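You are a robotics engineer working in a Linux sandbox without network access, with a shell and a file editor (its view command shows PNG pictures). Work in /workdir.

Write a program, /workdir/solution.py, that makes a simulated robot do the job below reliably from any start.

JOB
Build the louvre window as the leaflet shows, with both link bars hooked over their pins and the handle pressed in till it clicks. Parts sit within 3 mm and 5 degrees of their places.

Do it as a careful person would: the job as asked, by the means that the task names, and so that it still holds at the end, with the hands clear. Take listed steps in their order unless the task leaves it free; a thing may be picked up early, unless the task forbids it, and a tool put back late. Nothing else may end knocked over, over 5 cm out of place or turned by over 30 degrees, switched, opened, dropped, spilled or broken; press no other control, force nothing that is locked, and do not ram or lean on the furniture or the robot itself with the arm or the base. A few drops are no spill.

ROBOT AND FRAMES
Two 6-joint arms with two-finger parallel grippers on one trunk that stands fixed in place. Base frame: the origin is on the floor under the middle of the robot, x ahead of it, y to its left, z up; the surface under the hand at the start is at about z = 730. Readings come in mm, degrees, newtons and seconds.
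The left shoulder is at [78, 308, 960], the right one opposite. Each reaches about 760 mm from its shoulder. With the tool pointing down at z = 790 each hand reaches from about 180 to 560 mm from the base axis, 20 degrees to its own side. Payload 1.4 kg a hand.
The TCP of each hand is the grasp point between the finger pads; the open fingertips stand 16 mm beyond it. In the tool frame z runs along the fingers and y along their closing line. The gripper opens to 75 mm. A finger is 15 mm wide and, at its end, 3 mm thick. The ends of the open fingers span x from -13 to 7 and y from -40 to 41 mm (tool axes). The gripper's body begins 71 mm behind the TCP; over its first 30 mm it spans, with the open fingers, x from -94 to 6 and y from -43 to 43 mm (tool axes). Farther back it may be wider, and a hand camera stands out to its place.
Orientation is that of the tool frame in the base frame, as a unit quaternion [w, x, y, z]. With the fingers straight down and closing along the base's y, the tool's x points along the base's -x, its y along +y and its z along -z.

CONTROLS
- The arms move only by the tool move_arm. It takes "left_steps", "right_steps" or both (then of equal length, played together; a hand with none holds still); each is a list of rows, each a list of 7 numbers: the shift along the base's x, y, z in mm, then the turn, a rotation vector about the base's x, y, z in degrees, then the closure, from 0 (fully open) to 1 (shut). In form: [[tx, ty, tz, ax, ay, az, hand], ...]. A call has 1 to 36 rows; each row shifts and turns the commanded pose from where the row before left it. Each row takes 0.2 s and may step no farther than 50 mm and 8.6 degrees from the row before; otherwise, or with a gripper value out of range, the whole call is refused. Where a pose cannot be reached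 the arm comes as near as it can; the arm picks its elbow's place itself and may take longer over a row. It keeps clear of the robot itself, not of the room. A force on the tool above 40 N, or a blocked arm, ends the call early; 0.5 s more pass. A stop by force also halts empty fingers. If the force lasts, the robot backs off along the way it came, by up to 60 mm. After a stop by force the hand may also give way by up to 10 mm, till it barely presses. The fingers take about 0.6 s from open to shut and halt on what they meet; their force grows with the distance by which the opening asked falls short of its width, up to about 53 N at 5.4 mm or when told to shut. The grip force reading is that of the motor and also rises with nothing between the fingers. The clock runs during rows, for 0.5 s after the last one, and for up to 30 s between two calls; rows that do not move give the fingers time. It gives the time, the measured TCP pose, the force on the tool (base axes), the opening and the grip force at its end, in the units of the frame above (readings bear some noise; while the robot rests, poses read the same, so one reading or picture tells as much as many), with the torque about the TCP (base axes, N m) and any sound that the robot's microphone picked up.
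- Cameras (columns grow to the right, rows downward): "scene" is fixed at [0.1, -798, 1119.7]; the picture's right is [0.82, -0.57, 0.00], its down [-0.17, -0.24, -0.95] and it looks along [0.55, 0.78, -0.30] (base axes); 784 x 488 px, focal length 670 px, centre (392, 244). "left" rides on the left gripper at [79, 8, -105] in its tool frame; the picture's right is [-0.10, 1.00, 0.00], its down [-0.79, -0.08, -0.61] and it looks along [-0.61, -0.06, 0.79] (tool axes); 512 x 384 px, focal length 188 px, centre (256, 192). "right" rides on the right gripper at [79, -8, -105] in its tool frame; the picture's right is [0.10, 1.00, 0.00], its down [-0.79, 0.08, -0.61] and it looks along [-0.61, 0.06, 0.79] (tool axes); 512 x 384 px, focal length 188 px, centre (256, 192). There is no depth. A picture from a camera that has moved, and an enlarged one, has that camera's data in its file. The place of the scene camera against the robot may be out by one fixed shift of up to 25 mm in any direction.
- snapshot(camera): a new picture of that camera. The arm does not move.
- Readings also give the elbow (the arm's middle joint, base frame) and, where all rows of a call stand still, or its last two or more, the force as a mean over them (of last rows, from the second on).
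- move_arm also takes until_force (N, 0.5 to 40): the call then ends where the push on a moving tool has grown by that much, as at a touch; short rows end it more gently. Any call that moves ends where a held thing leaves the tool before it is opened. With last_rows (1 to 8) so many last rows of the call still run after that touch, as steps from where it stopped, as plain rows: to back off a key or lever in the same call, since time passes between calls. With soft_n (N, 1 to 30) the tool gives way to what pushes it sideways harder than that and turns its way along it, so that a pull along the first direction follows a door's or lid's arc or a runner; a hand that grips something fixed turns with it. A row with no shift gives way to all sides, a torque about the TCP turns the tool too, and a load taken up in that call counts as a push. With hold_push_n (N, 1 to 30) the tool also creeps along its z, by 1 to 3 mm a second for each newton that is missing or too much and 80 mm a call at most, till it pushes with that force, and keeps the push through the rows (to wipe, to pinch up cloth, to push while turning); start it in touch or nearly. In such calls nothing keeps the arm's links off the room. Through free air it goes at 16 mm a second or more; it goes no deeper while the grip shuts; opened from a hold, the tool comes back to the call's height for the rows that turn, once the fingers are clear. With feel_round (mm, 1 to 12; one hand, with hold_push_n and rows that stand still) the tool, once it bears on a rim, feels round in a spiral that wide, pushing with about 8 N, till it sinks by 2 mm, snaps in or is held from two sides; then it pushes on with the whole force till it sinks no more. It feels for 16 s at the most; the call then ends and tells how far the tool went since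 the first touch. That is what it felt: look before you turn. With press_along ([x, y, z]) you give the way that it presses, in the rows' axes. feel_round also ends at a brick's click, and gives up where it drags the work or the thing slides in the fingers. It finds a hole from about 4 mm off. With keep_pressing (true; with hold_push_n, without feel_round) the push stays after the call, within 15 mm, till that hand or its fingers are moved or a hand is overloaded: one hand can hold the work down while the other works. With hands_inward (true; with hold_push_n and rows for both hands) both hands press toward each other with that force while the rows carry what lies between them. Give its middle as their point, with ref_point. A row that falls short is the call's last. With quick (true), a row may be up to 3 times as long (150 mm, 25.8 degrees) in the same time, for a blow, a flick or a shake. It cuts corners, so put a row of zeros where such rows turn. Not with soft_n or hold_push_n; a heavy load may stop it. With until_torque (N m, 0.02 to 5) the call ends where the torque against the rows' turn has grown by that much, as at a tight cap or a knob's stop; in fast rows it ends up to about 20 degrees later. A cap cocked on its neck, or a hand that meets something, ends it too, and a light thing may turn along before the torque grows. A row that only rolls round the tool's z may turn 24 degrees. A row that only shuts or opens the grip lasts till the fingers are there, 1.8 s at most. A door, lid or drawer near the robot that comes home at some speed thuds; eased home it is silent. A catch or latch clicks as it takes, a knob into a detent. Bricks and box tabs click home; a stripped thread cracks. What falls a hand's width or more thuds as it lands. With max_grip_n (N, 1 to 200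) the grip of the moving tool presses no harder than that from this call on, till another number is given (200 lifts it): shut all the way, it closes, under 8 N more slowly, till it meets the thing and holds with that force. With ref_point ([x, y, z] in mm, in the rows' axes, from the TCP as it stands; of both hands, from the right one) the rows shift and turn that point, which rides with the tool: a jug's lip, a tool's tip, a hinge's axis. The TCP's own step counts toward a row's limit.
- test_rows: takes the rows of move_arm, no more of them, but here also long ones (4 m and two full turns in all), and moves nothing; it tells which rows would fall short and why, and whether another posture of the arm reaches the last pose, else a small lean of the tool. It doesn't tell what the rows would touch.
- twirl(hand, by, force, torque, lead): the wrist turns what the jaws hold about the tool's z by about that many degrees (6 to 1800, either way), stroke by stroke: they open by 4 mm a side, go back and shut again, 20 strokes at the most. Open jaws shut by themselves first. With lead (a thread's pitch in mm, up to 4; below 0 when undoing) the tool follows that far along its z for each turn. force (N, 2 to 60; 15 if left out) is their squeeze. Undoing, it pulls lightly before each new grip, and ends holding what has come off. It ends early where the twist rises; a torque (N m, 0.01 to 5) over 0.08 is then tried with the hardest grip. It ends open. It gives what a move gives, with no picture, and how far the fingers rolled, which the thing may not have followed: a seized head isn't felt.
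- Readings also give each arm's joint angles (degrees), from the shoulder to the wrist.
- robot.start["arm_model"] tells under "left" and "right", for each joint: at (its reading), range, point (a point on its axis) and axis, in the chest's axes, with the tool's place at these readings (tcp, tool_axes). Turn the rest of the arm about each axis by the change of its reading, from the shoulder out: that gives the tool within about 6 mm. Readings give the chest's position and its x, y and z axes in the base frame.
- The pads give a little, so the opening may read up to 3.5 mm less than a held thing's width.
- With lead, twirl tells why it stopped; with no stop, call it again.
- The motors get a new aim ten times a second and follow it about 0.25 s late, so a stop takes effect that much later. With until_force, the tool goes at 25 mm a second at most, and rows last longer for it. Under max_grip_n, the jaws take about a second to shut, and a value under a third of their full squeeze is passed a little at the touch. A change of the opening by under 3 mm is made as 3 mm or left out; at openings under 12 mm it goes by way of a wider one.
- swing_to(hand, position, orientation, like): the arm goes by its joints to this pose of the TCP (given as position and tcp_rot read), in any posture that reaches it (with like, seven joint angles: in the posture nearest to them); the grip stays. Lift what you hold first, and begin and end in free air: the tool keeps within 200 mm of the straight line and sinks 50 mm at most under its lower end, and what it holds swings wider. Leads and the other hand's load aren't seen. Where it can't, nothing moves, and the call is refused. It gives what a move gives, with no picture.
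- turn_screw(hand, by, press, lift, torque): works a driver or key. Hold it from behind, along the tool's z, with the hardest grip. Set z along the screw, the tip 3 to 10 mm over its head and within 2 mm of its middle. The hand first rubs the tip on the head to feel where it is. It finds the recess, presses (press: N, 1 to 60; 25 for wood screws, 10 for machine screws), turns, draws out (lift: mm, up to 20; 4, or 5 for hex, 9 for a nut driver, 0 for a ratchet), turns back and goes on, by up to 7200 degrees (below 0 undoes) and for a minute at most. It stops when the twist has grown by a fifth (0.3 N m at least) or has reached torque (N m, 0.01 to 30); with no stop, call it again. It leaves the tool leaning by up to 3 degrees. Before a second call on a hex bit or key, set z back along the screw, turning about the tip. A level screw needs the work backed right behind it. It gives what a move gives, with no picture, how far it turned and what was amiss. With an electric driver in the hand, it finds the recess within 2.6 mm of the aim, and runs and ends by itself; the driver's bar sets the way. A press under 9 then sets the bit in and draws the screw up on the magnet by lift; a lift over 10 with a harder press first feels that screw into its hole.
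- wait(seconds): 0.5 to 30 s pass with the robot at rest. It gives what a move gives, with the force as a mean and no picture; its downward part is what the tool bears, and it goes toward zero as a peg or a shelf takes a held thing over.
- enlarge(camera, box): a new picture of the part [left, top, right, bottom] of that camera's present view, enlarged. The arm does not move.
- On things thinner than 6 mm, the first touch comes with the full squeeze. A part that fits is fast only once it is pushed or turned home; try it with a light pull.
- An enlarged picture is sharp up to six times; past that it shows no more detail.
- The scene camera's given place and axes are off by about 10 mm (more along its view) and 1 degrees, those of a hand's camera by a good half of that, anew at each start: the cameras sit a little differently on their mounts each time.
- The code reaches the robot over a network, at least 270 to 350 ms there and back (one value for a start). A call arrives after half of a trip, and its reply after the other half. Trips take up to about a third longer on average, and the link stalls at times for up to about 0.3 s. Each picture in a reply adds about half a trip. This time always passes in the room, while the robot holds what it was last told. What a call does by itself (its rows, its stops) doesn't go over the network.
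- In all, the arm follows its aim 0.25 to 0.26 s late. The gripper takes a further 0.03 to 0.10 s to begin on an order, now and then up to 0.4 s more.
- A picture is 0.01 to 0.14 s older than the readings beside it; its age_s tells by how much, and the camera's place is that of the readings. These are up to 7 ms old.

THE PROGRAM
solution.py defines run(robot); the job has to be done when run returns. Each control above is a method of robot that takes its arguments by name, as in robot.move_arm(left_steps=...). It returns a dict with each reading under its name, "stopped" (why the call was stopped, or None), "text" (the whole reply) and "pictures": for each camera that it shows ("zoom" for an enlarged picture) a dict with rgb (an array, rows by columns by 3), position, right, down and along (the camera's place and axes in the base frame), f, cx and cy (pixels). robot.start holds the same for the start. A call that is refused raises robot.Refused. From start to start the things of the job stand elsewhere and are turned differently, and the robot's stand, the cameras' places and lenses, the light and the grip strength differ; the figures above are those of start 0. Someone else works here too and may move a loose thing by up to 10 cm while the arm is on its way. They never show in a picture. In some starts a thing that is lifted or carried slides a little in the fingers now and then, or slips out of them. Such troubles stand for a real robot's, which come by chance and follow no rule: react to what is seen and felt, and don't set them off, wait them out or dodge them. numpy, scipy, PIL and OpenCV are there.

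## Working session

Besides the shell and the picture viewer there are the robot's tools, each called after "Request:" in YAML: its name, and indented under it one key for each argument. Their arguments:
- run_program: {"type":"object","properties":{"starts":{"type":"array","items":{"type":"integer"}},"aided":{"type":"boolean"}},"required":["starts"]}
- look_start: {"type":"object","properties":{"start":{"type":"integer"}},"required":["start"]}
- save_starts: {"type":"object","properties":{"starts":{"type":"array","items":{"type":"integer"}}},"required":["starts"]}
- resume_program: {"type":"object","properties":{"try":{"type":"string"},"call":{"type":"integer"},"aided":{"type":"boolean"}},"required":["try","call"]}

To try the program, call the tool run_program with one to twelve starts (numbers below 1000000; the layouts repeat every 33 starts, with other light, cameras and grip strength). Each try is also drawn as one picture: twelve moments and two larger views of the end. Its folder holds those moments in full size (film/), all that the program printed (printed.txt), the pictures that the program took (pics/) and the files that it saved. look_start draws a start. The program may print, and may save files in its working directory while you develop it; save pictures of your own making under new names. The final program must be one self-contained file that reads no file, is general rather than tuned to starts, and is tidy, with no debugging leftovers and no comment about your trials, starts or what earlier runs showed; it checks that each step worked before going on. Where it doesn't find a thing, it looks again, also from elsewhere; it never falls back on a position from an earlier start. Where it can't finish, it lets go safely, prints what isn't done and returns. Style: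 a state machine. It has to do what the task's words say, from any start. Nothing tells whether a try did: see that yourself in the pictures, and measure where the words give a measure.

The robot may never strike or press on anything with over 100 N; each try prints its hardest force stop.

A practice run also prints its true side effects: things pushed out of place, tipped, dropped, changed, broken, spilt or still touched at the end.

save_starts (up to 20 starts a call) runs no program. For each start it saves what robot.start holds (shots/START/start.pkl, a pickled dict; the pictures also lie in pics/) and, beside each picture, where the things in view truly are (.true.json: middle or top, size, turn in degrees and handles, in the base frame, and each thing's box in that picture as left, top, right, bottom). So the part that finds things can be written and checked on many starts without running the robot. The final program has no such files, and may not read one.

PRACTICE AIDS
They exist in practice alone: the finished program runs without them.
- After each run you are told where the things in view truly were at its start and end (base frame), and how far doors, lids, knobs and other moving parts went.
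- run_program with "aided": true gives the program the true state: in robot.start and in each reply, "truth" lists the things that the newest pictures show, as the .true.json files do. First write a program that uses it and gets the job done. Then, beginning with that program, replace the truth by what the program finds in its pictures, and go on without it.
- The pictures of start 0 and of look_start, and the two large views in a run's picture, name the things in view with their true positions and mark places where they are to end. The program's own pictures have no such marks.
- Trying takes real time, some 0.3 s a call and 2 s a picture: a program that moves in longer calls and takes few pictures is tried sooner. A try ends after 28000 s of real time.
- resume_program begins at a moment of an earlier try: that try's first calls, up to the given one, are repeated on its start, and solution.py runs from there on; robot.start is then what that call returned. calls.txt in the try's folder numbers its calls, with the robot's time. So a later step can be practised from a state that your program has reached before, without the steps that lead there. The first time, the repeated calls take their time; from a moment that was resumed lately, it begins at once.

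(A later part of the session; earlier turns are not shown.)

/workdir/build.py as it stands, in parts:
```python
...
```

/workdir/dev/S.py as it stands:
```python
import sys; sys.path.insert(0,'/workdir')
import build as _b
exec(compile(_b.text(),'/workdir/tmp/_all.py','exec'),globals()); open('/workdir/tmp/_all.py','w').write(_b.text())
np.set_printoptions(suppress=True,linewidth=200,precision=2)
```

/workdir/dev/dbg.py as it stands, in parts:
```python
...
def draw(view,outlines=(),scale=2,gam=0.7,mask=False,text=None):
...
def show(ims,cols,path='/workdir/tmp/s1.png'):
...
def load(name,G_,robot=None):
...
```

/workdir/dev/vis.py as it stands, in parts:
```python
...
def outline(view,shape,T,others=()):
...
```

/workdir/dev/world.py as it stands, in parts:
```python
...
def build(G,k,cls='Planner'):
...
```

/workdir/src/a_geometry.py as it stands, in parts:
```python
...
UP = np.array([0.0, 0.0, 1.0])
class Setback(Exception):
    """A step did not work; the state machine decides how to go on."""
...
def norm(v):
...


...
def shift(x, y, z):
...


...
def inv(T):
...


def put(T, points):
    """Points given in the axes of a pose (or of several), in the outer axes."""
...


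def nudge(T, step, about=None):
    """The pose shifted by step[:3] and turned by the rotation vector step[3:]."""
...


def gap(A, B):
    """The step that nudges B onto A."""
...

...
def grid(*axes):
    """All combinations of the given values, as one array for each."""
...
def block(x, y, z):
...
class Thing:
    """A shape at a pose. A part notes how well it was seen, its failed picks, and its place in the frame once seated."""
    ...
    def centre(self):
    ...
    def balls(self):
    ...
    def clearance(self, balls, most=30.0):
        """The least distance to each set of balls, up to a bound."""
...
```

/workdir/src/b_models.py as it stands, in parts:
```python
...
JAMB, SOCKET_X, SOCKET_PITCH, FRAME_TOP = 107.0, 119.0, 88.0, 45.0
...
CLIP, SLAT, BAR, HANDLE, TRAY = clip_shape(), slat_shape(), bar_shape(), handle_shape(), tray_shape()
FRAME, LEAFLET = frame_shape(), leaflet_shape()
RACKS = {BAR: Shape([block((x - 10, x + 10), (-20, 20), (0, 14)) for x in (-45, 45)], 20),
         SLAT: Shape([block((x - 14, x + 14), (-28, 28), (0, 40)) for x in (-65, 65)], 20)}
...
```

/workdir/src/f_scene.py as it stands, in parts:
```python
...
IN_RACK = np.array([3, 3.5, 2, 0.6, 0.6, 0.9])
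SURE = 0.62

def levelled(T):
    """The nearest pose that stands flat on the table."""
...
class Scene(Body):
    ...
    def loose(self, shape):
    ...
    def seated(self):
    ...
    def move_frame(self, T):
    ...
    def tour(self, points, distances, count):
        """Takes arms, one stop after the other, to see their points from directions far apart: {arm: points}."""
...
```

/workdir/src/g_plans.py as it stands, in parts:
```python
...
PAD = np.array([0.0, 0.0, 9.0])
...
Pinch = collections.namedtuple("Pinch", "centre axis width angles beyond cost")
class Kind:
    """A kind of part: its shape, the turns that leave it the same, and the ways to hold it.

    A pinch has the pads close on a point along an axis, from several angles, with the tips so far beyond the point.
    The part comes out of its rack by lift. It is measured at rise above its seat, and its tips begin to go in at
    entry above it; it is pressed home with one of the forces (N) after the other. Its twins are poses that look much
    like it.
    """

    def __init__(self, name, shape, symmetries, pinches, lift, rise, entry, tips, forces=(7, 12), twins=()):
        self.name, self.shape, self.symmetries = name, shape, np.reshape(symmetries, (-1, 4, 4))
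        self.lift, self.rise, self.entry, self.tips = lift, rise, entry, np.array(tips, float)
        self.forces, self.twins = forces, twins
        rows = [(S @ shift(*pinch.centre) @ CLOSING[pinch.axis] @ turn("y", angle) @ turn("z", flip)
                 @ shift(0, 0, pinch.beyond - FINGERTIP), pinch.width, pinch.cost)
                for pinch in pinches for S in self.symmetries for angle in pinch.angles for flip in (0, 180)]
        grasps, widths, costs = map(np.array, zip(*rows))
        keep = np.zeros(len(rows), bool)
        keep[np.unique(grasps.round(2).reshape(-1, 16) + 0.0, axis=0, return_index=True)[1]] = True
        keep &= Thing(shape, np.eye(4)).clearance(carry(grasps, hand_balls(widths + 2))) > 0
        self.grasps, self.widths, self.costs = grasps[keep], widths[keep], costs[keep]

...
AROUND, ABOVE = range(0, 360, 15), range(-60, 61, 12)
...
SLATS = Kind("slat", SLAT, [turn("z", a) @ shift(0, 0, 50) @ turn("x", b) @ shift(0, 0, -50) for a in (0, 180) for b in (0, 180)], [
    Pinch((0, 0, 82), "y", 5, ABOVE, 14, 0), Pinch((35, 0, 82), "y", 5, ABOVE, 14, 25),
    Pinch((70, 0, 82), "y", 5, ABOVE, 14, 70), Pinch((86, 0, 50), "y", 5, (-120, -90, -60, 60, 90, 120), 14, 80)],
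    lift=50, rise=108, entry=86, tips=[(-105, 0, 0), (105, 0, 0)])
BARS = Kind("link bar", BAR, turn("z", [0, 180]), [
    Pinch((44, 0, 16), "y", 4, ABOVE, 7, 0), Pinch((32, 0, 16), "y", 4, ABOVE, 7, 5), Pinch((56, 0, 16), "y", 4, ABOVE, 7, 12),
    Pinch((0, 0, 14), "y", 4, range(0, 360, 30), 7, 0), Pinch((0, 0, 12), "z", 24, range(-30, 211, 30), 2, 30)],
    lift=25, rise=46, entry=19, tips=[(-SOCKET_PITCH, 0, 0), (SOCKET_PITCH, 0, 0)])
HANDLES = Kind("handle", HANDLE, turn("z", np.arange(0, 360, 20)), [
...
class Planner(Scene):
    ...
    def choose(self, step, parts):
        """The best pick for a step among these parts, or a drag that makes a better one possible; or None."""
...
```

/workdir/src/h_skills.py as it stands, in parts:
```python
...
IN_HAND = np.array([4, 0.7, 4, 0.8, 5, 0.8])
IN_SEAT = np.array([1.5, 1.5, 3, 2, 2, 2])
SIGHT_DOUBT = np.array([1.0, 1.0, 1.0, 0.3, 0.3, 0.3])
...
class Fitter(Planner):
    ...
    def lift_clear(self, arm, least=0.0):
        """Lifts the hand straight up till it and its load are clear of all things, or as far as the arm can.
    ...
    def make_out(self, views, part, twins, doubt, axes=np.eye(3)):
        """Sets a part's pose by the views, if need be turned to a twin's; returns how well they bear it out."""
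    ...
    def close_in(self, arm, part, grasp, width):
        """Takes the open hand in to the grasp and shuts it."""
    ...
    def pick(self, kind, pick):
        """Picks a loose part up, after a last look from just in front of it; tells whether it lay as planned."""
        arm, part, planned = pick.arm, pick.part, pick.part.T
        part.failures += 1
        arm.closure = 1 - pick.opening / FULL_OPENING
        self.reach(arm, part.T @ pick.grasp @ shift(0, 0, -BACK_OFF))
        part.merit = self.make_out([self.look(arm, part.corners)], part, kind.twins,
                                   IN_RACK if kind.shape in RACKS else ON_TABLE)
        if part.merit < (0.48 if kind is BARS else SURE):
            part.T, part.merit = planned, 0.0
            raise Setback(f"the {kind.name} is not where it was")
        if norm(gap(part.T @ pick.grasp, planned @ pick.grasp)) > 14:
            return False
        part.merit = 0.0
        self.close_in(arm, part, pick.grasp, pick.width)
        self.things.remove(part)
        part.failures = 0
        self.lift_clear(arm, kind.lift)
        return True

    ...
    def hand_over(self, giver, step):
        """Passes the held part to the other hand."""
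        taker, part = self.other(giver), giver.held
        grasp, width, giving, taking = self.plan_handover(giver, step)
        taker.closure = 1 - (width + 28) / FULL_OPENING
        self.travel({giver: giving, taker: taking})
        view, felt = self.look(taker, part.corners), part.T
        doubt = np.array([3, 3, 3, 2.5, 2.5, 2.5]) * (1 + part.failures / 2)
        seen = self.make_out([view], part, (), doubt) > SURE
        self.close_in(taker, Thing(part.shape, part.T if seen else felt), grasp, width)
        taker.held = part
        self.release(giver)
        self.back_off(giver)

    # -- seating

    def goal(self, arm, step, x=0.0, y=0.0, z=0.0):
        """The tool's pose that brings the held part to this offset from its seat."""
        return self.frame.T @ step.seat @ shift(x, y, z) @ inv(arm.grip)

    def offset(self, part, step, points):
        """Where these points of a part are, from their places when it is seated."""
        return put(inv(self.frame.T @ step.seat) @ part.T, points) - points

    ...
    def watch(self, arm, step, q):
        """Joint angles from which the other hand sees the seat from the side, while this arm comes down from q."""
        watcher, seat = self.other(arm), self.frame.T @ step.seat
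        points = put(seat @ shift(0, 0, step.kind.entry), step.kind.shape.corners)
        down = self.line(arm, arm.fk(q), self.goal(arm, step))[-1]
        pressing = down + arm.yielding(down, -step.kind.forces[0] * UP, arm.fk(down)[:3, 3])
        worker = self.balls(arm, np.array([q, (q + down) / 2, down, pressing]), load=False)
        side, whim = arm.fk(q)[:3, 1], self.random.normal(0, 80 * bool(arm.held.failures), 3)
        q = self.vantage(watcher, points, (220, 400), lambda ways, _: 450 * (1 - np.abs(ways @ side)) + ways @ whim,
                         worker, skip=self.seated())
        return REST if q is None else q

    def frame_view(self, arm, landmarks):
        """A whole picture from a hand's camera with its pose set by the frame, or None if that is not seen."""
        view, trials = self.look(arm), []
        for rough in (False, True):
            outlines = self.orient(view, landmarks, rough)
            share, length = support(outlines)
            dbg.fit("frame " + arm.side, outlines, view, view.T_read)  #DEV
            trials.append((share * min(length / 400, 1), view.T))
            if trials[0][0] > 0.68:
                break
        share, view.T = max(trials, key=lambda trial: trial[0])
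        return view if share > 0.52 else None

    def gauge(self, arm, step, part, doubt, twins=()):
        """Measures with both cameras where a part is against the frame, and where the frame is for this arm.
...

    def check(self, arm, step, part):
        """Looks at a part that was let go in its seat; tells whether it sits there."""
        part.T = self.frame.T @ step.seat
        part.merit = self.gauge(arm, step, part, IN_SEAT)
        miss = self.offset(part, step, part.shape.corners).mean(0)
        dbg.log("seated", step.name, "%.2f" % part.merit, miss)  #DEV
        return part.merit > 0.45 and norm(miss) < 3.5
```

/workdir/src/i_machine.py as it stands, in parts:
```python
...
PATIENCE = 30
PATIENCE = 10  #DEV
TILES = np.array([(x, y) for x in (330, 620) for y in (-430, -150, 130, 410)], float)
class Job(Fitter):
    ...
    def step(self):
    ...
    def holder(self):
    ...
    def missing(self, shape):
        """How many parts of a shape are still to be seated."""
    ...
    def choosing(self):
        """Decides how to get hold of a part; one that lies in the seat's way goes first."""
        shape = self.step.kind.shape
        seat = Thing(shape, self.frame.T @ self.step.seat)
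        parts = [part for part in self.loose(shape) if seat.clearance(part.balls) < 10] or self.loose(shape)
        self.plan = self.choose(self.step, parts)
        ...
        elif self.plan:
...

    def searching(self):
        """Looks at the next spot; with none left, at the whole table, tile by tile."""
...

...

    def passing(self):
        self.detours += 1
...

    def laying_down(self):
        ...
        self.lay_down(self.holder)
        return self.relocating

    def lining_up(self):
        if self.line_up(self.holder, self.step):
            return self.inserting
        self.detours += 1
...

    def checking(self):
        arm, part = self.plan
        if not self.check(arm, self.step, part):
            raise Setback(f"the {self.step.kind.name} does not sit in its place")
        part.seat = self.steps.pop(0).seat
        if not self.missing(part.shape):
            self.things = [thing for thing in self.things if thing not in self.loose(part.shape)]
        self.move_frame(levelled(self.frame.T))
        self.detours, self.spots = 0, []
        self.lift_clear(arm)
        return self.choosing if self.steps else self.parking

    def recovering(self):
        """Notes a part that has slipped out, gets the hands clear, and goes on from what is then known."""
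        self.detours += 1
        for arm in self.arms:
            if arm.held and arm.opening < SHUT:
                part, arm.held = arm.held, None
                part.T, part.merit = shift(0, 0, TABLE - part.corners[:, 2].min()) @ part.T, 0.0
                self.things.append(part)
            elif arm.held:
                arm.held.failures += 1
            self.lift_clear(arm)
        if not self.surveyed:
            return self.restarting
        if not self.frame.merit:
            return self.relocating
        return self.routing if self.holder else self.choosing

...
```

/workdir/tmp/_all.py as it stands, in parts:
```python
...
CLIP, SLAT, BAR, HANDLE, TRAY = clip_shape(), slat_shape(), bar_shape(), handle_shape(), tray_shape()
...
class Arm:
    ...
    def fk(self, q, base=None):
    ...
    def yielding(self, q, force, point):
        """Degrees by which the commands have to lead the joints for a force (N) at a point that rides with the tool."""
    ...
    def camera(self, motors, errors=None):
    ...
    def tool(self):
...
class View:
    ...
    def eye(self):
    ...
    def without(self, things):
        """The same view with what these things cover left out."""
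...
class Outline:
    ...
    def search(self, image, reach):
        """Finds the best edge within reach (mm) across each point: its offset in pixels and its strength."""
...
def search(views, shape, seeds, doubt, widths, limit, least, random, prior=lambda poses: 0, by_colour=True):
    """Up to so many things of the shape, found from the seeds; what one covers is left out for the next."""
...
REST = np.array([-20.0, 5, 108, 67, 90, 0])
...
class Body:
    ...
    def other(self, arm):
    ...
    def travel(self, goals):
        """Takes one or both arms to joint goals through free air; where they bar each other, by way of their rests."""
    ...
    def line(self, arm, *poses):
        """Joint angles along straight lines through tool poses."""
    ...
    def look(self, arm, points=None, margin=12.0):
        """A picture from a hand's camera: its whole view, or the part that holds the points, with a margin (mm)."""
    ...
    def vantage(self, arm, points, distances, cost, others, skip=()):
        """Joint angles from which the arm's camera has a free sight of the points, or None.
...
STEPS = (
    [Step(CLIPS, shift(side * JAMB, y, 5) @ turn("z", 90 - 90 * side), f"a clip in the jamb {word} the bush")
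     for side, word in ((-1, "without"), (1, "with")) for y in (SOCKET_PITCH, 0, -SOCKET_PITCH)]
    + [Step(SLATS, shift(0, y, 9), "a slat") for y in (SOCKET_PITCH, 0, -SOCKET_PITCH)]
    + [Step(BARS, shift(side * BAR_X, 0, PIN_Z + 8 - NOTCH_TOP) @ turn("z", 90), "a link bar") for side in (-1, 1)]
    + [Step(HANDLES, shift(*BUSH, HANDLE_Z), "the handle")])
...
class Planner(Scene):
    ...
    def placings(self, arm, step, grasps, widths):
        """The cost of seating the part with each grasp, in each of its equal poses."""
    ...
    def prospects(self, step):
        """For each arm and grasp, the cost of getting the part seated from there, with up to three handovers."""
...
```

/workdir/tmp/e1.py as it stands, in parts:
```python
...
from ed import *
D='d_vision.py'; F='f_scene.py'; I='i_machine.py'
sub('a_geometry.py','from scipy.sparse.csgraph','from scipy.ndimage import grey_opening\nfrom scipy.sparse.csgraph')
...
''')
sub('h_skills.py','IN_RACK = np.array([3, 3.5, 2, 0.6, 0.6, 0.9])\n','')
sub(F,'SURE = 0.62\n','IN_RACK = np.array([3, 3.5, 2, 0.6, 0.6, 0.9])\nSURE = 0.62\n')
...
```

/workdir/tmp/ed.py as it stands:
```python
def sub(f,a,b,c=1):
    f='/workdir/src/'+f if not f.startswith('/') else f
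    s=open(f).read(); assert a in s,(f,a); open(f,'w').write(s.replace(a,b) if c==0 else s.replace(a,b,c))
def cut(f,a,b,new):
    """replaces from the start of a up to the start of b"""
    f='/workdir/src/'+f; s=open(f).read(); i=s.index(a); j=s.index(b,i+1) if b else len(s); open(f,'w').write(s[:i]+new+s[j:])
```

```bash
cd /workdir; cp -r src tmp/src_029; python - <<'EOF'
import sys; sys.path.insert(0,'tmp')
from ed import *
sub('g_plans.py','''    Pinch((44, 0, 16), "y", 4, ABOVE, 7, 0), Pinch((32, 0, 16), "y", 4, ABOVE, 7, 5), Pinch((56, 0, 16), "y", 4, ABOVE, 7, 12),''',
'''    Pinch((44, 0, 18), "y", 4, ABOVE, 6, 0), Pinch((32, 0, 18), "y", 4, ABOVE, 6, 5), Pinch((56, 0, 18), "y", 4, ABOVE, 6, 12),''')
sub('g_plans.py','tips=[(-SOCKET_PITCH, 0, 0), (SOCKET_PITCH, 0, 0)])','tips=[(-SOCKET_PITCH, 0, 0), (SOCKET_PITCH, 0, 0)], sure=0.48)')
sub('g_plans.py','''    like it.
    """

    def __init__(self, name, shape, symmetries, pinches, lift, rise, entry, tips, forces=(7, 12), twins=()):''','''    like it. It counts as seen where pictures bear out the share sure of its outline.
    """

    def __init__(self, name, shape, symmetries, pinches, lift, rise, entry, tips, forces=(7, 12), twins=(), sure=SURE):''')
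sub('g_plans.py','self.forces, self.twins = forces, twins','self.forces, self.twins, self.sure = forces, twins, sure')
sub('b_models.py','block((x - 10, x + 10), (-20, 20), (0, 14))','block((x - 10, x + 10), (-20, 20), (0, 17))')
sub('h_skills.py','''if part.merit < (0.48 if kind is BARS else SURE):''','''if part.merit < max(kind.sure - 0.06 * (part.failures - 1), GLIMPSED):''')
sub('f_scene.py','SURE = 0.62','SURE, GLIMPSED = 0.62, 0.35')
sub('h_skills.py','''        seen = self.make_out([view], part, (), doubt) > SURE
        self.close_in(taker, Thing(part.shape, part.T if seen else felt), grasp, width)
''','''        share = self.make_out([view], part, (), doubt)
        if share < GLIMPSED and not part.failures:
            raise Setback(f"the {step.kind.name} can't be made out in the hand")
        self.close_in(taker, Thing(part.shape, part.T if share > SURE else felt), grasp, width)
''')
sub('h_skills.py','''    # -- seating
''','''    def side_view(self, arm, postures, points):
        """Joint angles from which the other hand sees points from this hand's side, and is clear of its postures."""
        side, whim = arm.fk(postures[0])[:3, 1], self.random.normal(0, 80 * bool(arm.held.failures), 3)
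        q = self.vantage(self.other(arm), points, (220, 400), lambda ways, _: 450 * (1 - np.abs(ways @ side)) + ways @ whim,
                         self.balls(arm, np.array(postures), load=False), skip=self.seated())
        return REST if q is None else q

    def examine(self, arm):
        """Has the other hand look at a held part that may have turned or slid far between the pads."""
        part, watcher, shape = arm.held, self.other(arm), arm.held.shape
        self.travel({watcher: self.side_view(arm, [arm.q], part.corners)})
        x, z, spin = grid(np.arange(-12, 13, 3), np.arange(-12, 13, 3), np.arange(-90, 91, 3))
        seeds, axes = arm.tool @ nudge(arm.grip, np.c_[x, 0 * x, z, 0 * x, spin, 0 * x], PAD), arm.tool[:3, :3]
        view = self.look(watcher, np.vstack(put(seeds[::20], shape.corners)), margin=0)
        to_tool, pad = inv(arm.tool), inv(arm.grip) @ shift(*PAD)

        def prior(poses):
            return -0.012 * norm(gap(to_tool @ poses @ pad, shift(*PAD)) / (IN_AIR * [2.5, 1, 2.5, 1, 15, 1])) ** 2

        found = search([view.without(self.seated())], shape, seeds, np.diag(IN_AIR) @ np.kron(np.eye(2), axes.T),
                       (3, 1.5), 1, 0.0, self.random, prior, by_colour=shape is not BAR)
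        if self.make_out([view], part, [inv(part.T) @ each.T for each in found], IN_AIR, axes) > 0.5:
            slide = gap(to_tool @ part.T @ pad, shift(*PAD))
            dbg.log("slide", slide)  #DEV
            arm.grip = nudge(arm.grip, slide * [1, 0, 1, 0, 1, 0], PAD)
        part.T = arm.tool @ arm.grip

    # -- seating
''')
sub('h_skills.py','IN_SEAT = ','IN_AIR = np.array([3, 3, 3, 2.5, 2.5, 2.5])\nIN_SEAT = ')
sub('h_skills.py','''        doubt = np.array([3, 3, 3, 2.5, 2.5, 2.5]) * (1 + part.failures / 2)
        share = self.make_out([view], part, (), doubt)
''','''        share = self.make_out([view], part, (), IN_AIR * (1 + part.failures / 2))
''')
cut('h_skills.py','        watcher, seat = self.other(arm), self.frame.T @ step.seat','    def frame_view','''        seats = self.frame.T @ step.seat @ shift(0, 0, [0, step.kind.entry])
        down = self.line(arm, arm.fk(q), self.goal(arm, step))[-1]
        pressing = down + arm.yielding(down, -step.kind.forces[0] * UP, arm.fk(down)[:3, 3])
        return self.side_view(arm, [q, (q + down) / 2, down, pressing], np.vstack(put(seats, step.kind.shape.corners)))

''')
cut('h_skills.py','    def check(self, arm, step, part):',None,'''    def is_near(self, part, step, slack):
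        """Whether a part's middle is near its place; the clips hide the ends of a slat, and its length gets more slack."""
        miss = self.offset(part, step, part.shape.centre[None])[0]
        return norm(miss / [3 if step.kind is SLATS else 1, 1, 1]) < slack

    def check(self, arm, step, part):
        """Looks at a part that was let go in its seat; tells whether it sits there."""
        part.T = self.frame.T @ step.seat
        part.merit = self.gauge(arm, step, part, IN_SEAT)
        dbg.log("seated", step.name, "%.2f" % part.merit, self.offset(part, step, part.shape.corners).mean(0))  #DEV
        return part.merit > 0.45 and self.is_near(part, step, 3.5)
''')
cut('i_machine.py','''        """Decides how to get hold of a part''','    def searching','''        """Decides how to get hold of a part; one that is in the seat's way goes first, unless it sits in it."""
        kind = self.step.kind
        seat = Thing(kind.shape, self.frame.T @ self.step.seat)
        parts = [part for part in self.loose(kind.shape) if seat.clearance(part.balls) < 10] or self.loose(kind.shape)
        for part in parts:
            if part.merit and part.failures < 2 and self.is_near(part, self.step, 7):
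                self.plan = self.right, part
                return self.reviewing
        self.plan = self.choose(self.step, parts)
        if self.plan and self.plan.part.merit < kind.sure:
            self.spots.insert(0, (self.plan.part.centre, kind.shape.radius + (40 if self.plan.part.merit else 100)))
        elif self.plan and self.plan.part.failures % 4 < 3:
            return self.picking if isinstance(self.plan, Pick) else self.dragging
        elif self.plan:
            self.plan.part.failures += 1
        return self.searching

''')
cut('i_machine.py','    def checking(self):','    def recovering','''    def checking(self):
        arm, part = self.plan
        sits = self.check(arm, self.step, part)
        self.lift_clear(arm)
        return self.noting if sits else self.reviewing

    def reviewing(self):
        """Looks at the seat from other sides."""
        arm, part = self.plan
        part.failures += 1
        for _ in self.tour({each: part.corners for each in self.arms}, (260, 380), 2):
            if self.check(arm, self.step, part):
                return self.noting
        part.merit = 0.0
        raise Setback(f"the {self.step.kind.name} does not sit in its place")

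    def noting(self):
        """Takes the step as done; once all parts of a kind are seated, no loose ones are left."""
        _, part = self.plan
        part.seat = self.steps.pop(0).seat
        if not self.missing(part.shape):
            self.things = [thing for thing in self.things if thing not in self.loose(part.shape)]
        self.move_frame(levelled(self.frame.T))
        self.detours, self.spots = 0, []
        return self.choosing if self.steps else self.parking

''')
sub('i_machine.py','''            return self.relocating
        return self.routing if self.holder else self.choosing
''','''            return self.relocating
        if self.holder:
            return self.examining if self.holder.held.failures % 2 else self.routing
        return self.choosing
''')
sub('i_machine.py','''    def passing(self):''','''    def examining(self):
        self.examine(self.holder)
        return self.routing

    def passing(self):''')
EOF
sed -n 70,100p src/a_geometry.py
```

```text
def put(T, points):
    """Points given in the axes of a pose (or of several), in the outer axes."""
    points = np.asarray(points, float)
    origin = T[..., :3, 3] if points.ndim == 1 else T[..., None, :3, 3]
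    return points @ np.swapaxes(T[..., :3, :3], -1, -2) + origin


def nudge(T, step, about=None):
    """The pose shifted by step[:3] and turned by the rotation vector step[3:]."""
    step = np.asarray(step, float)
    about = T[..., :3, 3] if about is None else about
    R = Rotation.from_rotvec(step[..., 3:].reshape(-1, 3), degrees=True).as_matrix().reshape(step.shape[:-1] + (3, 3))
    return pose(R @ T[..., :3, :3], about + (R @ (T[..., :3, 3] - about)[..., None])[..., 0] + step[..., :3])


def gap(A, B):
    """The step that nudges B onto A."""
    R = A[..., :3, :3] @ np.swapaxes(B[..., :3, :3], -1, -2)
    spin = Rotation.from_matrix(R.reshape(-1, 3, 3)).as_rotvec(degrees=True).reshape(R.shape[:-1])
    return np.concatenate([A[..., :3, 3] - B[..., :3, 3], spin], -1)


def heading(z, x, p=(0, 0, 0)):
    """Poses with this z axis whose x axis is as near to x as it can be."""
    z = unit(z)
    y = unit(np.cross(z, x))
    return pose(np.stack(np.broadcast_arrays(np.cross(y, z), y, z), -1), p)
```

```bash
cd /workdir; cat > tmp/ex.py <<'EOF'
import sys,glob,re,time; sys.path.insert(0,'dev')
from S import *; import S as SS, replay; dbg.G=vars(SS)
rng=np.random.default_rng(1); dbg.log=lambda *a:None
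for run in sys.argv[1:]:
    last=None
    for l in open(f'runs/{run}/out.txt'):
        m=re.search(r'FIT (\d+) gauge',l)
        if m: last=int(m[1])
        m=re.search(r'STATE inserting call (\d+) step (\d+)',l)
        if not m: continue
        J,_,_=dbg.load(f'runs/{run}/st/{int(m[1]):03d}_inserting.pkl',vars(SS))
        tag,views,item,before,frame=dbg.load(f'runs/{run}/fit/{last:03d}.pkl',vars(SS))
        arm=J.holder; v=[v for v in views if v.arm.side!=arm.side]
        if not v: print('no watcher'); continue
        v=v[0]; v.T=J.other(arm).camera(v.motors); true=arm.grip; out=[]
        J.travel=lambda *a:None; J.side_view=lambda *a:None; J.look=lambda *a,**k:v
        for k in range(3):
            d=np.array([rng.normal()*4,0,rng.normal()*4,0,rng.uniform(-70,70)*(k>0),0])
            arm.grip=nudge(true,d,PAD); arm.held.T=arm.tool@arm.grip; t=time.time()
            J.examine(arm); c=shift(*arm.held.shape.centre); e=gap(arm.grip@c,true@c)
            out.append('%3.0f>(%4.1f,%4.1f)'%(d[4],norm(e[:3]),norm(e[3:])))
        print(run,m[2],*out,'%.1fs'%(time.time()-t),flush=True)
EOF
timeout 570 python tmp/ex.py 029_start115 > tmp/e1.txt 2>&1 & timeout 570 python tmp/ex.py 028_start69 > tmp/e2.txt 2>&1; wait; cat tmp/e1.txt tmp/e2.txt
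```

```text
029_start115 0  -0>( 4.5, 0.6) -11>( 5.2, 0.7)   7>( 4.6, 0.5) 1.2s
029_start115 1   0>( 4.7, 0.2) -28>(12.4, 0.1) -14>( 5.0, 1.4) 2.3s
029_start115 2   0>( 2.0, 0.6)  67>( 2.6, 0.6)   6>( 3.0, 0.3) 2.3s
029_start115 3   0>( 3.8, 0.3)  17>( 3.6, 0.2)  58>( 4.0, 0.0) 2.3s
029_start115 4  -0>( 1.6, 0.1)  49>( 3.2, 0.1)  48>( 3.3, 0.3) 3.3s
029_start115 5   0>( 0.9, 0.1)  26>( 1.1, 0.0)  42>( 1.1, 0.1) 4.0s
029_start115 6   0>( 3.3, 0.3)  -4>( 3.3, 0.2)  20>( 3.3, 0.3) 3.5s
029_start115 7  -0>( 2.7, 0.3)  43>( 2.7, 0.3)  -2>( 2.7, 0.3) 2.6s
029_start115 8   0>( 2.2, 0.3)  59>( 2.2, 0.3)  22>( 2.2, 0.2) 3.1s
029_start115 9  -0>( 1.4, 0.5)  46>( 1.2, 0.5) -26>( 1.2, 0.6) 2.5s
029_start115 10  -0>( 3.9, 0.1) -11>( 3.8, 0.1) -17>(14.6,16.7) 1.9s
029_start115 11  -0>( 1.8, 1.4)  43>(15.5,43.4) -43>( 7.6,42.5) 2.6s
028_start69 0  -0>( 1.7, 0.7) -11>( 1.6, 0.6)   7>( 1.6, 0.8) 2.5s
028_start69 1   0>( 3.6, 0.2) -28>( 5.2, 1.3) -14>( 4.6, 0.2) 3.2s
028_start69 2   0>( 2.8, 0.2)  67>( 4.1, 1.6)   6>( 3.1, 0.7) 1.0s
028_start69 3   0>( 3.1, 0.1)  17>( 7.5,17.3)  58>(22.6,58.4) 4.4s
028_start69 4  -0>( 1.9, 0.6)  49>( 1.9, 0.7)  48>( 1.9, 0.7) 3.1s
028_start69 5   0>( 3.1, 0.4)  26>( 3.6, 0.7)  42>( 3.7, 0.7) 3.7s
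028_start69 6   0>( 3.7, 0.4)  -4>( 3.7, 0.3)  20>( 4.0, 0.5) 3.7s
028_start69 7  -0>( 3.3, 0.5)  43>( 3.4, 0.6)  -2>( 3.4, 0.5) 2.0s
028_start69 8   0>( 7.0, 0.3)  59>(21.4,58.7)  22>( 3.1,22.4) 2.5s
028_start69 9  -0>( 3.2, 0.1)  46>(23.6,45.6) -26>( 3.2, 0.1) 2.8s
028_start69 10  -0>( 2.5, 0.1) -11>( 2.7, 0.2) -17>( 2.7, 0.2) 2.3s
028_start69 11  -0>( 1.5, 0.3)  43>(16.8,43.4) -43>(10.4,42.5) 3.4s
```

```bash
cd /workdir; cat > tmp/ex2.py <<'EOF'
import sys,glob,re,time; sys.path.insert(0,'dev')
from S import *; import S as SS, replay; dbg.G=vars(SS)
ims=[]
def fit(tag,outlines,item,before,*a):
    print(tag); ims.append(dbg.draw(outlines[0].view,outlines,1.2,text=tag) if outlines else np.zeros((9,9,3),'uint8'))
dbg.fit=fit
for run,step,spin in [('029_start115',11,43),('029_start115',10,-17),('028_start69',3,58),('028_start69',8,22),('028_start69',9,46),('028_start69',11,-43)]:
    for l in open(f'runs/{run}/out.txt'):
        m=re.search(r'FIT (\d+) gauge',l)
        if m: last=int(m[1])
        m=re.search(r'STATE inserting call (\d+) step (\d+)',l)
        if not m or int(m[2])!=step: continue
        J,_,_=dbg.load(f'runs/{run}/st/{int(m[1]):03d}_inserting.pkl',vars(SS))
        tag,views,item,before,frame=dbg.load(f'runs/{run}/fit/{last:03d}.pkl',vars(SS))
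        arm=J.holder; v=[v for v in views if v.arm.side!=arm.side][0]; v.T=J.other(arm).camera(v.motors); true=arm.grip
        J.travel=lambda *a:None; J.side_view=lambda *a:None; J.look=lambda *a,**k:v
        arm.grip=nudge(true,[0,0,0,0,spin,0],PAD); arm.held.T=arm.tool@arm.grip
        s0=SS.search
        def s1(*a,**k):
            f=s0(*a,**k); c=shift(*arm.held.shape.centre); print(run,step,[(round(float(t.score),2),gap(inv(arm.tool)@t.T@c,true@c).round()) for t in f]); return f
        SS.search=s1; J.examine(arm); SS.search=s0
dbg.show(ims,3)
EOF
python tmp/ex2.py
```

```text
029_start115 11 []
part [16.]
029_start115 10 []
part [26.]
028_start69 3 [(0.48, array([-0., -1.,  1.,  5., -1.,  2.]))]
part [12. 49.]
028_start69 8 []
part [6.]
028_start69 9 [(0.26, array([ -9.,   0., -10.,   1.,  -9.,   1.]))]
part [10. 34.]
028_start69 11 [(0.31, array([ 2.,  0., -1., -1., 30., -0.]))]
part [22.  8.]
```

View /workdir/tmp/s1.png

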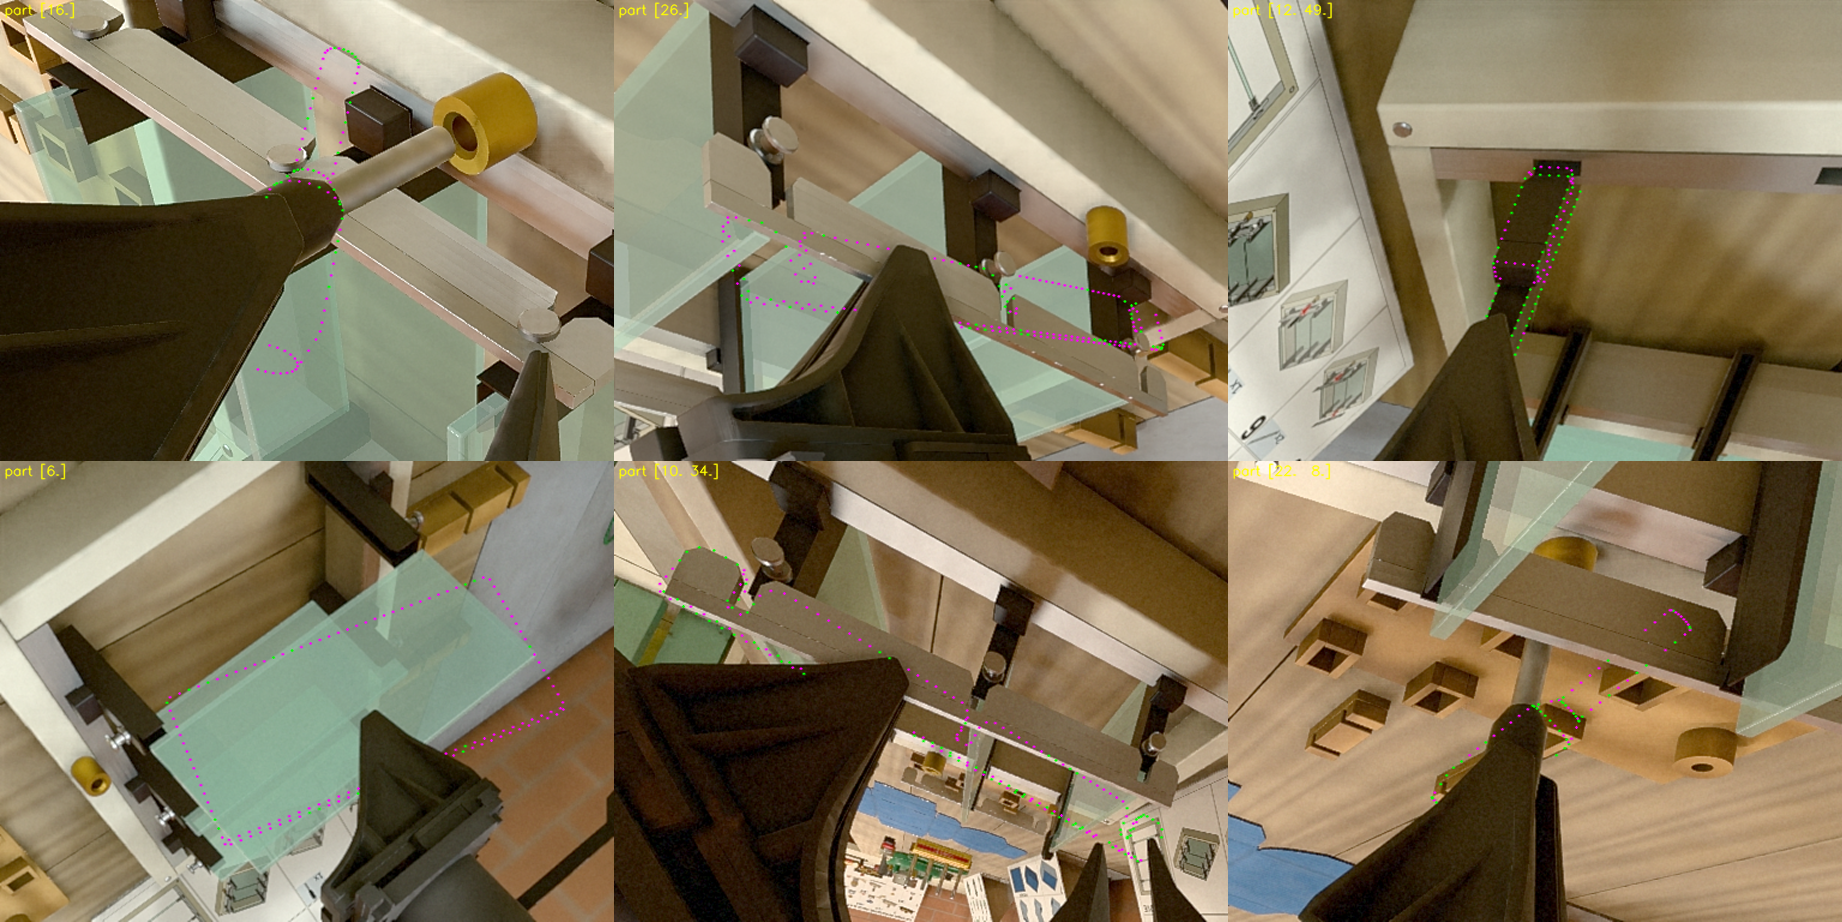

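```bash
cd /workdir; python - <<'EOF'
import sys; sys.path.insert(0,'tmp')
from ed import *
sub('h_skills.py','''        found = search([view.without(self.seated())], shape, seeds, np.diag(IN_AIR) @ np.kron(np.eye(2), axes.T),
                       (3, 1.5), 1, 0.0, self.random, prior, by_colour=shape is not BAR)
        if self.make_out([view], part, [inv(part.T) @ each.T for each in found], IN_AIR, axes) > 0.5:
            slide = gap(to_tool @ part.T @ pad, shift(*PAD))
            dbg.log("slide", slide)  #DEV
            arm.grip = nudge(arm.grip, slide * [1, 0, 1, 0, 1, 0], PAD)
''','''        twins = [inv(part.T) @ found.T for by_colour in (False, True) for found in search(
            [view], shape, seeds, np.diag(IN_AIR) @ np.kron(np.eye(2), axes.T), (3, 1.5), 1, -9, self.random, prior, by_colour)]
        share = self.make_out([view], part, twins, IN_AIR, axes)
        slide = gap(to_tool @ part.T @ pad, shift(*PAD)) * [1, 0, 1, 0, 1, 0]
        dbg.log("slide", share, slide)  #DEV
        if share > 0.45 and norm(slide) > 7:
            arm.grip = nudge(arm.grip, slide, PAD)
''')
EOF
timeout 570 python tmp/ex.py 029_start115 029_start60 > tmp/e1.txt 2>&1 & timeout 570 python tmp/ex.py 028_start69 028_start133 > tmp/e2.txt 2>&1; wait; cat tmp/e1.txt tmp/e2.txt
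```

```text
029_start115 0  -0>( 3.6, 0.0) -11>( 5.2, 0.7)   7>( 4.6, 0.6) 2.0s
029_start115 1   0>( 1.2, 0.0) -28>(12.3, 0.1) -14>( 4.9, 1.4) 3.8s
029_start115 2   0>( 3.3, 0.0)  67>( 2.6, 0.2)   6>( 2.5, 0.1) 2.0s
029_start115 3   0>( 1.9, 0.0)  17>( 3.9, 0.2)  58>( 3.6, 0.2) 3.4s
029_start115 4  -0>( 3.4, 0.0)  49>( 2.8, 0.2)  48>( 1.9, 0.1) 4.3s
029_start115 5   0>( 0.5, 0.0)  26>( 1.0, 0.0)  42>( 1.0, 0.0) 4.9s
029_start115 6   0>( 4.0, 0.0)  -4>( 2.1, 3.9)  20>( 2.6, 0.5) 4.3s
029_start115 7  -0>( 2.7, 0.3)  43>( 2.7, 0.3)  -2>( 3.3, 0.0) 2.7s
029_start115 8   0>( 3.5, 0.0)  59>( 2.2, 0.3)  22>( 2.2, 0.3) 4.7s
029_start115 9  -0>( 3.2, 0.0)  46>( 1.3, 0.5) -26>( 1.3, 0.6) 2.9s
029_start115 10  -0>( 4.0, 0.0) -11>( 3.8, 0.1) -17>( 3.8, 0.0) 4.0s
029_start115 11  -0>( 5.9, 0.0)  43>(15.5,43.4) -43>( 7.6,42.5) 7.8s
029_start60 0  -0>( 5.7, 0.4)  37>( 5.7, 0.5) -17>( 5.7, 0.4) 4.3s
029_start60 1  -0>( 3.4, 0.0)  32>( 1.3, 0.6) -19>( 2.6, 0.7) 7.3s
029_start60 2  -0>( 2.5, 0.4)  11>( 2.3, 0.3)  41>( 3.0, 0.4) 7.2s
029_start60 3   0>( 3.5, 0.0) -59>( 2.3, 0.7) -51>( 2.0, 0.7) 4.9s
029_start60 4  -0>( 2.1, 0.0) -49>( 3.7, 0.7) -29>( 3.3, 0.2) 4.9s
029_start60 5  -0>( 5.6, 0.0) -15>( 2.2, 1.7)  27>( 2.3, 1.8) 5.2s
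029_start60 6  -0>( 2.7, 0.0)  68>( 1.8, 0.1)  20>( 2.2, 0.2) 4.4s
029_start60 7   0>( 0.5, 0.0)  66>( 2.0, 0.0)  -8>( 1.8, 0.1) 2.0s
029_start60 8  -0>( 5.6, 0.0)  49>( 2.8, 0.2)  18>( 2.7, 0.2) 4.3s
029_start60 9  -0>( 2.6, 0.0)  -3>( 4.4, 3.2)   9>( 2.8, 0.3) 2.5s
028_start69 0  -0>( 3.6, 0.0) -11>( 1.6, 0.6)   7>( 1.9, 6.9) 3.2s
028_start69 1   0>( 1.2, 0.0) -28>( 4.2, 0.8) -14>( 4.1, 0.7) 3.8s
028_start69 2   0>( 3.3, 0.0)  67>( 5.1, 1.5)   6>( 3.3, 1.1) 2.1s
028_start69 3   0>( 1.9, 0.0)  17>( 8.0, 0.1)  58>( 2.0, 2.3) 4.4s
028_start69 4  -0>( 3.4, 0.0)  49>( 1.8, 0.7)  48>( 1.8, 0.7) 5.7s
028_start69 5   0>( 0.5, 0.0)  26>( 3.7, 0.7)  42>( 3.6, 0.2) 6.6s
028_start69 6   0>( 4.0, 0.0)  -4>( 3.8, 0.4)  20>( 3.9, 0.5) 4.5s
028_start69 7  -0>( 3.3, 0.5)  43>( 3.4, 0.5)  -2>( 3.4, 0.5) 2.1s
028_start69 8   0>( 6.4, 0.1)  59>( 7.8, 0.2)  22>( 7.9, 0.2) 4.3s
028_start69 9  -0>( 3.2, 0.0)  46>( 3.3, 0.1) -26>( 3.2, 0.1) 4.0s
028_start69 10  -0>( 4.0, 0.0) -11>( 2.5, 0.0) -17>( 2.6, 0.1) 5.3s
028_start69 11  -0>( 5.9, 0.0)  43>(16.8,43.4) -43>(10.4,42.5) 6.9s
028_start133 0  -0>( 9.3, 0.0)  37>( 4.5, 1.3) -17>( 4.7, 1.3) 4.7s
028_start133 1  -0>( 3.4, 0.0)  32>( 3.3, 0.8) -19>( 2.4, 0.9) 4.8s
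028_start133 2  -0>( 6.4, 0.0)  11>( 2.6, 0.8)  41>( 2.6, 0.9) 5.7s
028_start133 3   0>( 3.5, 0.0) -59>( 4.5, 0.7) -51>( 5.9, 0.5) 5.2s
028_start133 4  -0>( 2.1, 0.0) -49>(12.8, 0.0) -29>(12.0, 0.2) 5.5s
028_start133 5  -0>( 5.6, 0.0) -15>( 3.4, 0.4)  27>( 3.7, 0.4) 5.0s
028_start133 6  -0>( 5.9, 0.9)  68>( 5.9, 0.9)  20>( 6.0, 0.8) 5.3s
028_start133 7   0>( 0.5, 0.0)  66>( 4.2, 1.1)  -8>( 4.1, 1.1) 2.0s
028_start133 8  -0>( 3.6, 1.4)  49>( 4.0, 1.5)  18>( 3.4, 1.4) 2.8s
028_start133 9  -0>( 2.8, 0.1)  -3>( 4.5, 3.2)   9>( 2.7, 0.1) 1.3s
028_start133 10   0>( 2.3, 0.0)  14>( 1.9, 0.2) -35>( 2.0, 0.2) 2.8s
028_start133 11   0>( 1.2, 0.4)  16>( 2.4,15.6)  24>( 8.7,24.5) 4.9s
```

```bash
cd /workdir; sed -i 's/^PATIENCE = 10  #DEV/PATIENCE = 15  #DEV/' src/i_machine.py; python build.py; timeout 400 python tmp/mockrun.py 27 2>&1 | tail -8 | cut -c1-200; cat tmp/mockrun.py | head -70
```

```text
[  40] goal blocked right [  3.99 -33.39] 27.47259063720703
[  48] goal blocked right [ 24.15 -20.75] 30.0
[  58] drags [('right', array([ 629., -172.,  738.]), 354, array([ -94.59, -153.21,   25.  ]))]
[  62] goal blocked right [ 23.72 -40.71] 30.0
[  83] goal blocked right [ 18.22 -30.81] 30.0
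[  86] goal blocked right [ 30.   -45.91] 30.0
27 OK 6 | no pa | no pa | no pa | no pa | no ch dr pa | no | no | no | no | no pa pa pa | no | no pa  calls 199 sim 442 cpu 86 [68, 85, 84, 75, 84, 79, 63, 82, 82, 86, 87, 86]
import sys,time,os; sys.path.insert(0,'dev')
from S import *; import S as SS, world
dbg.G=vars(SS)
class V:
    def __init__(s,arm): s.arm=arm; s.T=arm.camera(arm.motors); s.T_read=s.T
SS.refit=lambda *a,**k:[]; SS.register=SS.refit; SS.support=lambda *a:(1,1000)
q=dbg.log; dbg.log=lambda *a:q(*a) if a[0] in('goal blocked','no route','drags') else None
for k in map(int,sys.argv[1:]):
    S=world.build(vars(SS),k,'Job'); S.surveyed=True; S.frame.merit=1; S.look=lambda arm,*a,**k:V(arm)
    n=len(S.loose(CLIP)); S.steps=S.steps[6-n:] if n<6 else S.steps
    ci=S.close_in; ph=S.press_home; dr=S.drag
    def close_in(arm,part,grasp,width):
        sf=S.set_fingers
        def f(a,o): S.robot.least[a.side]=width; sf(a,o)
        S.set_fingers=f; ci(arm,part,grasp,width); S.set_fingers=sf
    def drag(d): T=d.part.T; S.robot.least[d.arm.side]=0; dr(d); d.part.T=d.motion@T; d.part.merit=1
    S.gauge=lambda *a,**k:1.; S.make_out=S.gauge; S.relocate_frame=lambda:0; wt=S.watch; WQ=[]
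    def watch(arm,step,q):
        r=wt(arm,step,q); o=S.other(arm); WQ.append(-1 if r is REST else int(100*abs(unit((o.fk(r)@o.mount())[:3,3]-put(S.frame.T@step.seat,step.kind.shape.centre))@arm.fk(q)[:3,1]))); return r
    S.watch=watch; S.close_in=close_in; S.drag=drag; S.inspect=lambda *a:0; S.press_home=lambda arm,step:S.glide(arm,S.goal(arm,step))
    for a in S.arms: a.friction=lambda q:np.zeros(6); a.yielding=lambda q,f,p:0*q
    state=S.choosing; t0=time.time(); seq=''
    while state and S.detours<9:
        seq+=state.__name__[:2]+' '
        try: state=state()
        except Setback as e: print('  setback',12-len(S.steps),state.__name__,e); S.detours+=1; state=S.recovering
    print(k,'OK' if not S.steps else 'FAIL',n,seq.replace('ro ','').replace('ch pi ','').replace('li in ch ','| '),'calls',S.robot.n,'sim %d'%S.robot.t,'cpu %d'%(time.time()-t0),WQ,flush=True)
```

```bash
cd /workdir; cat > tmp/barflow.py <<'EOF'
import sys,time,os; sys.path.insert(0,'dev')
from S import *; import S as SS, world
dbg.G=vars(SS); dbg.log=lambda *a:None
for k in map(int,sys.argv[1:]):
    S=world.build(vars(SS),k,'Job'); S.things=[t for t in S.things if t.shape not in (CLIP,SLAT)]
    out=[]
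    for i,st in enumerate(STEPS[:11]):
        if i>=9:
            v=S.prospects(st); p=S.choose(st,S.loose(BAR))
            c=S.placings(p.arm,st,p.grasp[None],np.array([p.width]))[0].min()
            g=put(p.grasp,PAD)
            out.append('%s cost %d direct %.0f pad %s lean %.0f|'%(p.arm.side,p.cost,c,g.round(),np.degrees(np.arccos(-(p.part.T@p.grasp)[2,2])))); S.things.remove(p.part)
        t=Thing(st.kind.shape,S.frame.T@st.seat); t.seat=st.seat; S.things.append(t)
    print(k,*out,flush=True)
EOF
python tmp/barflow.py $(seq 0 16) > tmp/e1.txt 2>&1 & python tmp/barflow.py $(seq 17 32) > tmp/e2.txt 2>&1; wait; cat tmp/e1.txt tmp/e2.txt
```

```text
0 right cost 53 direct 42 pad [-33.   0.  19.] lean 36| right cost 4 direct 4 pad [-44.   0.  19.] lean 12|
1 right cost 51 direct 41 pad [-33.   0.  19.] lean 36| right cost 5 direct 4 pad [-44.   0.  19.] lean 12|
2 right cost 101 direct 80 pad [-33.  -0.  19.] lean 48| right cost 4 direct 4 pad [-44.   0.  19.] lean 12|
3 right cost 129 direct 109 pad [-33.  -0.  19.] lean 48| right cost 5 direct 5 pad [-44.   0.  19.] lean 12|
4 left cost 61 direct 17 pad [-32.   0.  21.] lean 25| right cost 5 direct 4 pad [-44.   0.  19.] lean 12|
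5 right cost 78 direct 63 pad [-33.  -0.  19.] lean 48| right cost 5 direct 5 pad [-44.   0.  19.] lean 12|
6 right cost 54 direct 43 pad [-33.   0.  19.] lean 36| right cost 4 direct 4 pad [-44.   0.  19.] lean 12|
7 right cost 97 direct 76 pad [-33.  -0.  19.] lean 48| right cost 4 direct 4 pad [-44.   0.  19.] lean 12|
8 right cost 6 direct 6 pad [-44.   0.  19.] lean 12| right cost 4 direct 4 pad [-44.   0.  19.] lean 12|
9 right cost 88 direct 78 pad [31. -0. 19.] lean 36| right cost 4 direct 4 pad [-44.   0.  19.] lean 12|
10 right cost 4 direct 4 pad [-44.   0.  19.] lean 12| right cost 8 direct 8 pad [-44.   0.  19.] lean 12|
11 right cost 86 direct 66 pad [-33.  -0.  19.] lean 48| right cost 5 direct 5 pad [-44.   0.  19.] lean 12|
12 right cost 173 direct 140 pad [-45.  -0.  21.] lean 48| right cost 4 direct 4 pad [-44.   0.  19.] lean 12|
13 right cost 5 direct 4 pad [-44.   0.  19.] lean 12| right cost 4 direct 4 pad [44. -0. 19.] lean 12|
14 right cost 76 direct 65 pad [-33.   0.  19.] lean 36| right cost 4 direct 4 pad [-44.   0.  19.] lean 12|
15 right cost 368 direct inf pad [-44.   0.  19.] lean 24| right cost 4 direct 4 pad [-44.   0.  19.] lean 12|
16 right cost 218 direct inf pad [-57.  -0.  19.] lean 48| right cost 6 direct 6 pad [-44.   0.  19.] lean 12|
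17 right cost 5 direct 4 pad [-44.   0.  19.] lean 12| right cost 4 direct 4 pad [-44.   0.  19.] lean 12|
18 right cost 20 direct 18 pad [-44.   0.  19.] lean 24| right cost 4 direct 4 pad [-44.   0.  19.] lean 12|
19 right cost 74 direct 74 pad [44. -0. 19.] lean 0| right cost 4 direct 4 pad [-44.   0.  19.] lean 12|
20 left cost 93 direct 35 pad [-45.   0.  21.] lean 37| right cost 5 direct 5 pad [-44.   0.  19.] lean 12|
21 right cost 188 direct inf pad [-57.  -0.  19.] lean 48| right cost 5 direct 5 pad [-44.   0.  19.] lean 12|
22 right cost 12 direct 11 pad [-44.   0.  19.] lean 12| right cost 4 direct 4 pad [44. -0. 19.] lean 12|
23 right cost 91 direct 70 pad [-33.  -0.  19.] lean 48| right cost 4 direct 4 pad [-44.   0.  19.] lean 12|
24 right cost 368 direct inf pad [-44.   0.  19.] lean 24| right cost 4 direct 4 pad [-44.   0.  19.] lean 12|
25 left cost 135 direct 64 pad [-33.   0.  21.] lean 49| right cost 12 direct 12 pad [-44.   0.  19.] lean 12|
26 right cost 91 direct 75 pad [-33.  -0.  19.] lean 48| right cost 5 direct 4 pad [-44.   0.  19.] lean 12|
27 right cost 6 direct 6 pad [-44.   0.  19.] lean 12| right cost 368 direct inf pad [-44.   0.  19.] lean 24|
28 right cost 189 direct inf pad [-57.  -0.  19.] lean 48| right cost 4 direct 4 pad [-44.   0.  19.] lean 12|
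29 right cost 90 direct 68 pad [-33.  -0.  19.] lean 48| right cost 4 direct 4 pad [-44.   0.  19.] lean 12|
30 left cost 81 direct 16 pad [-56.   0.  21.] lean 25| right cost 5 direct 5 pad [-44.   0.  19.] lean 12|
31 right cost 24 direct 22 pad [-44.   0.  19.] lean 24| right cost 4 direct 4 pad [-44.   0.  19.] lean 12|
32 right cost 20 direct 18 pad [-44.   0.  19.] lean 24| right cost 4 direct 4 pad [-44.   0.  19.] lean 12|
```

```bash
cd /workdir; python build.py
```

```text
(no output)
```

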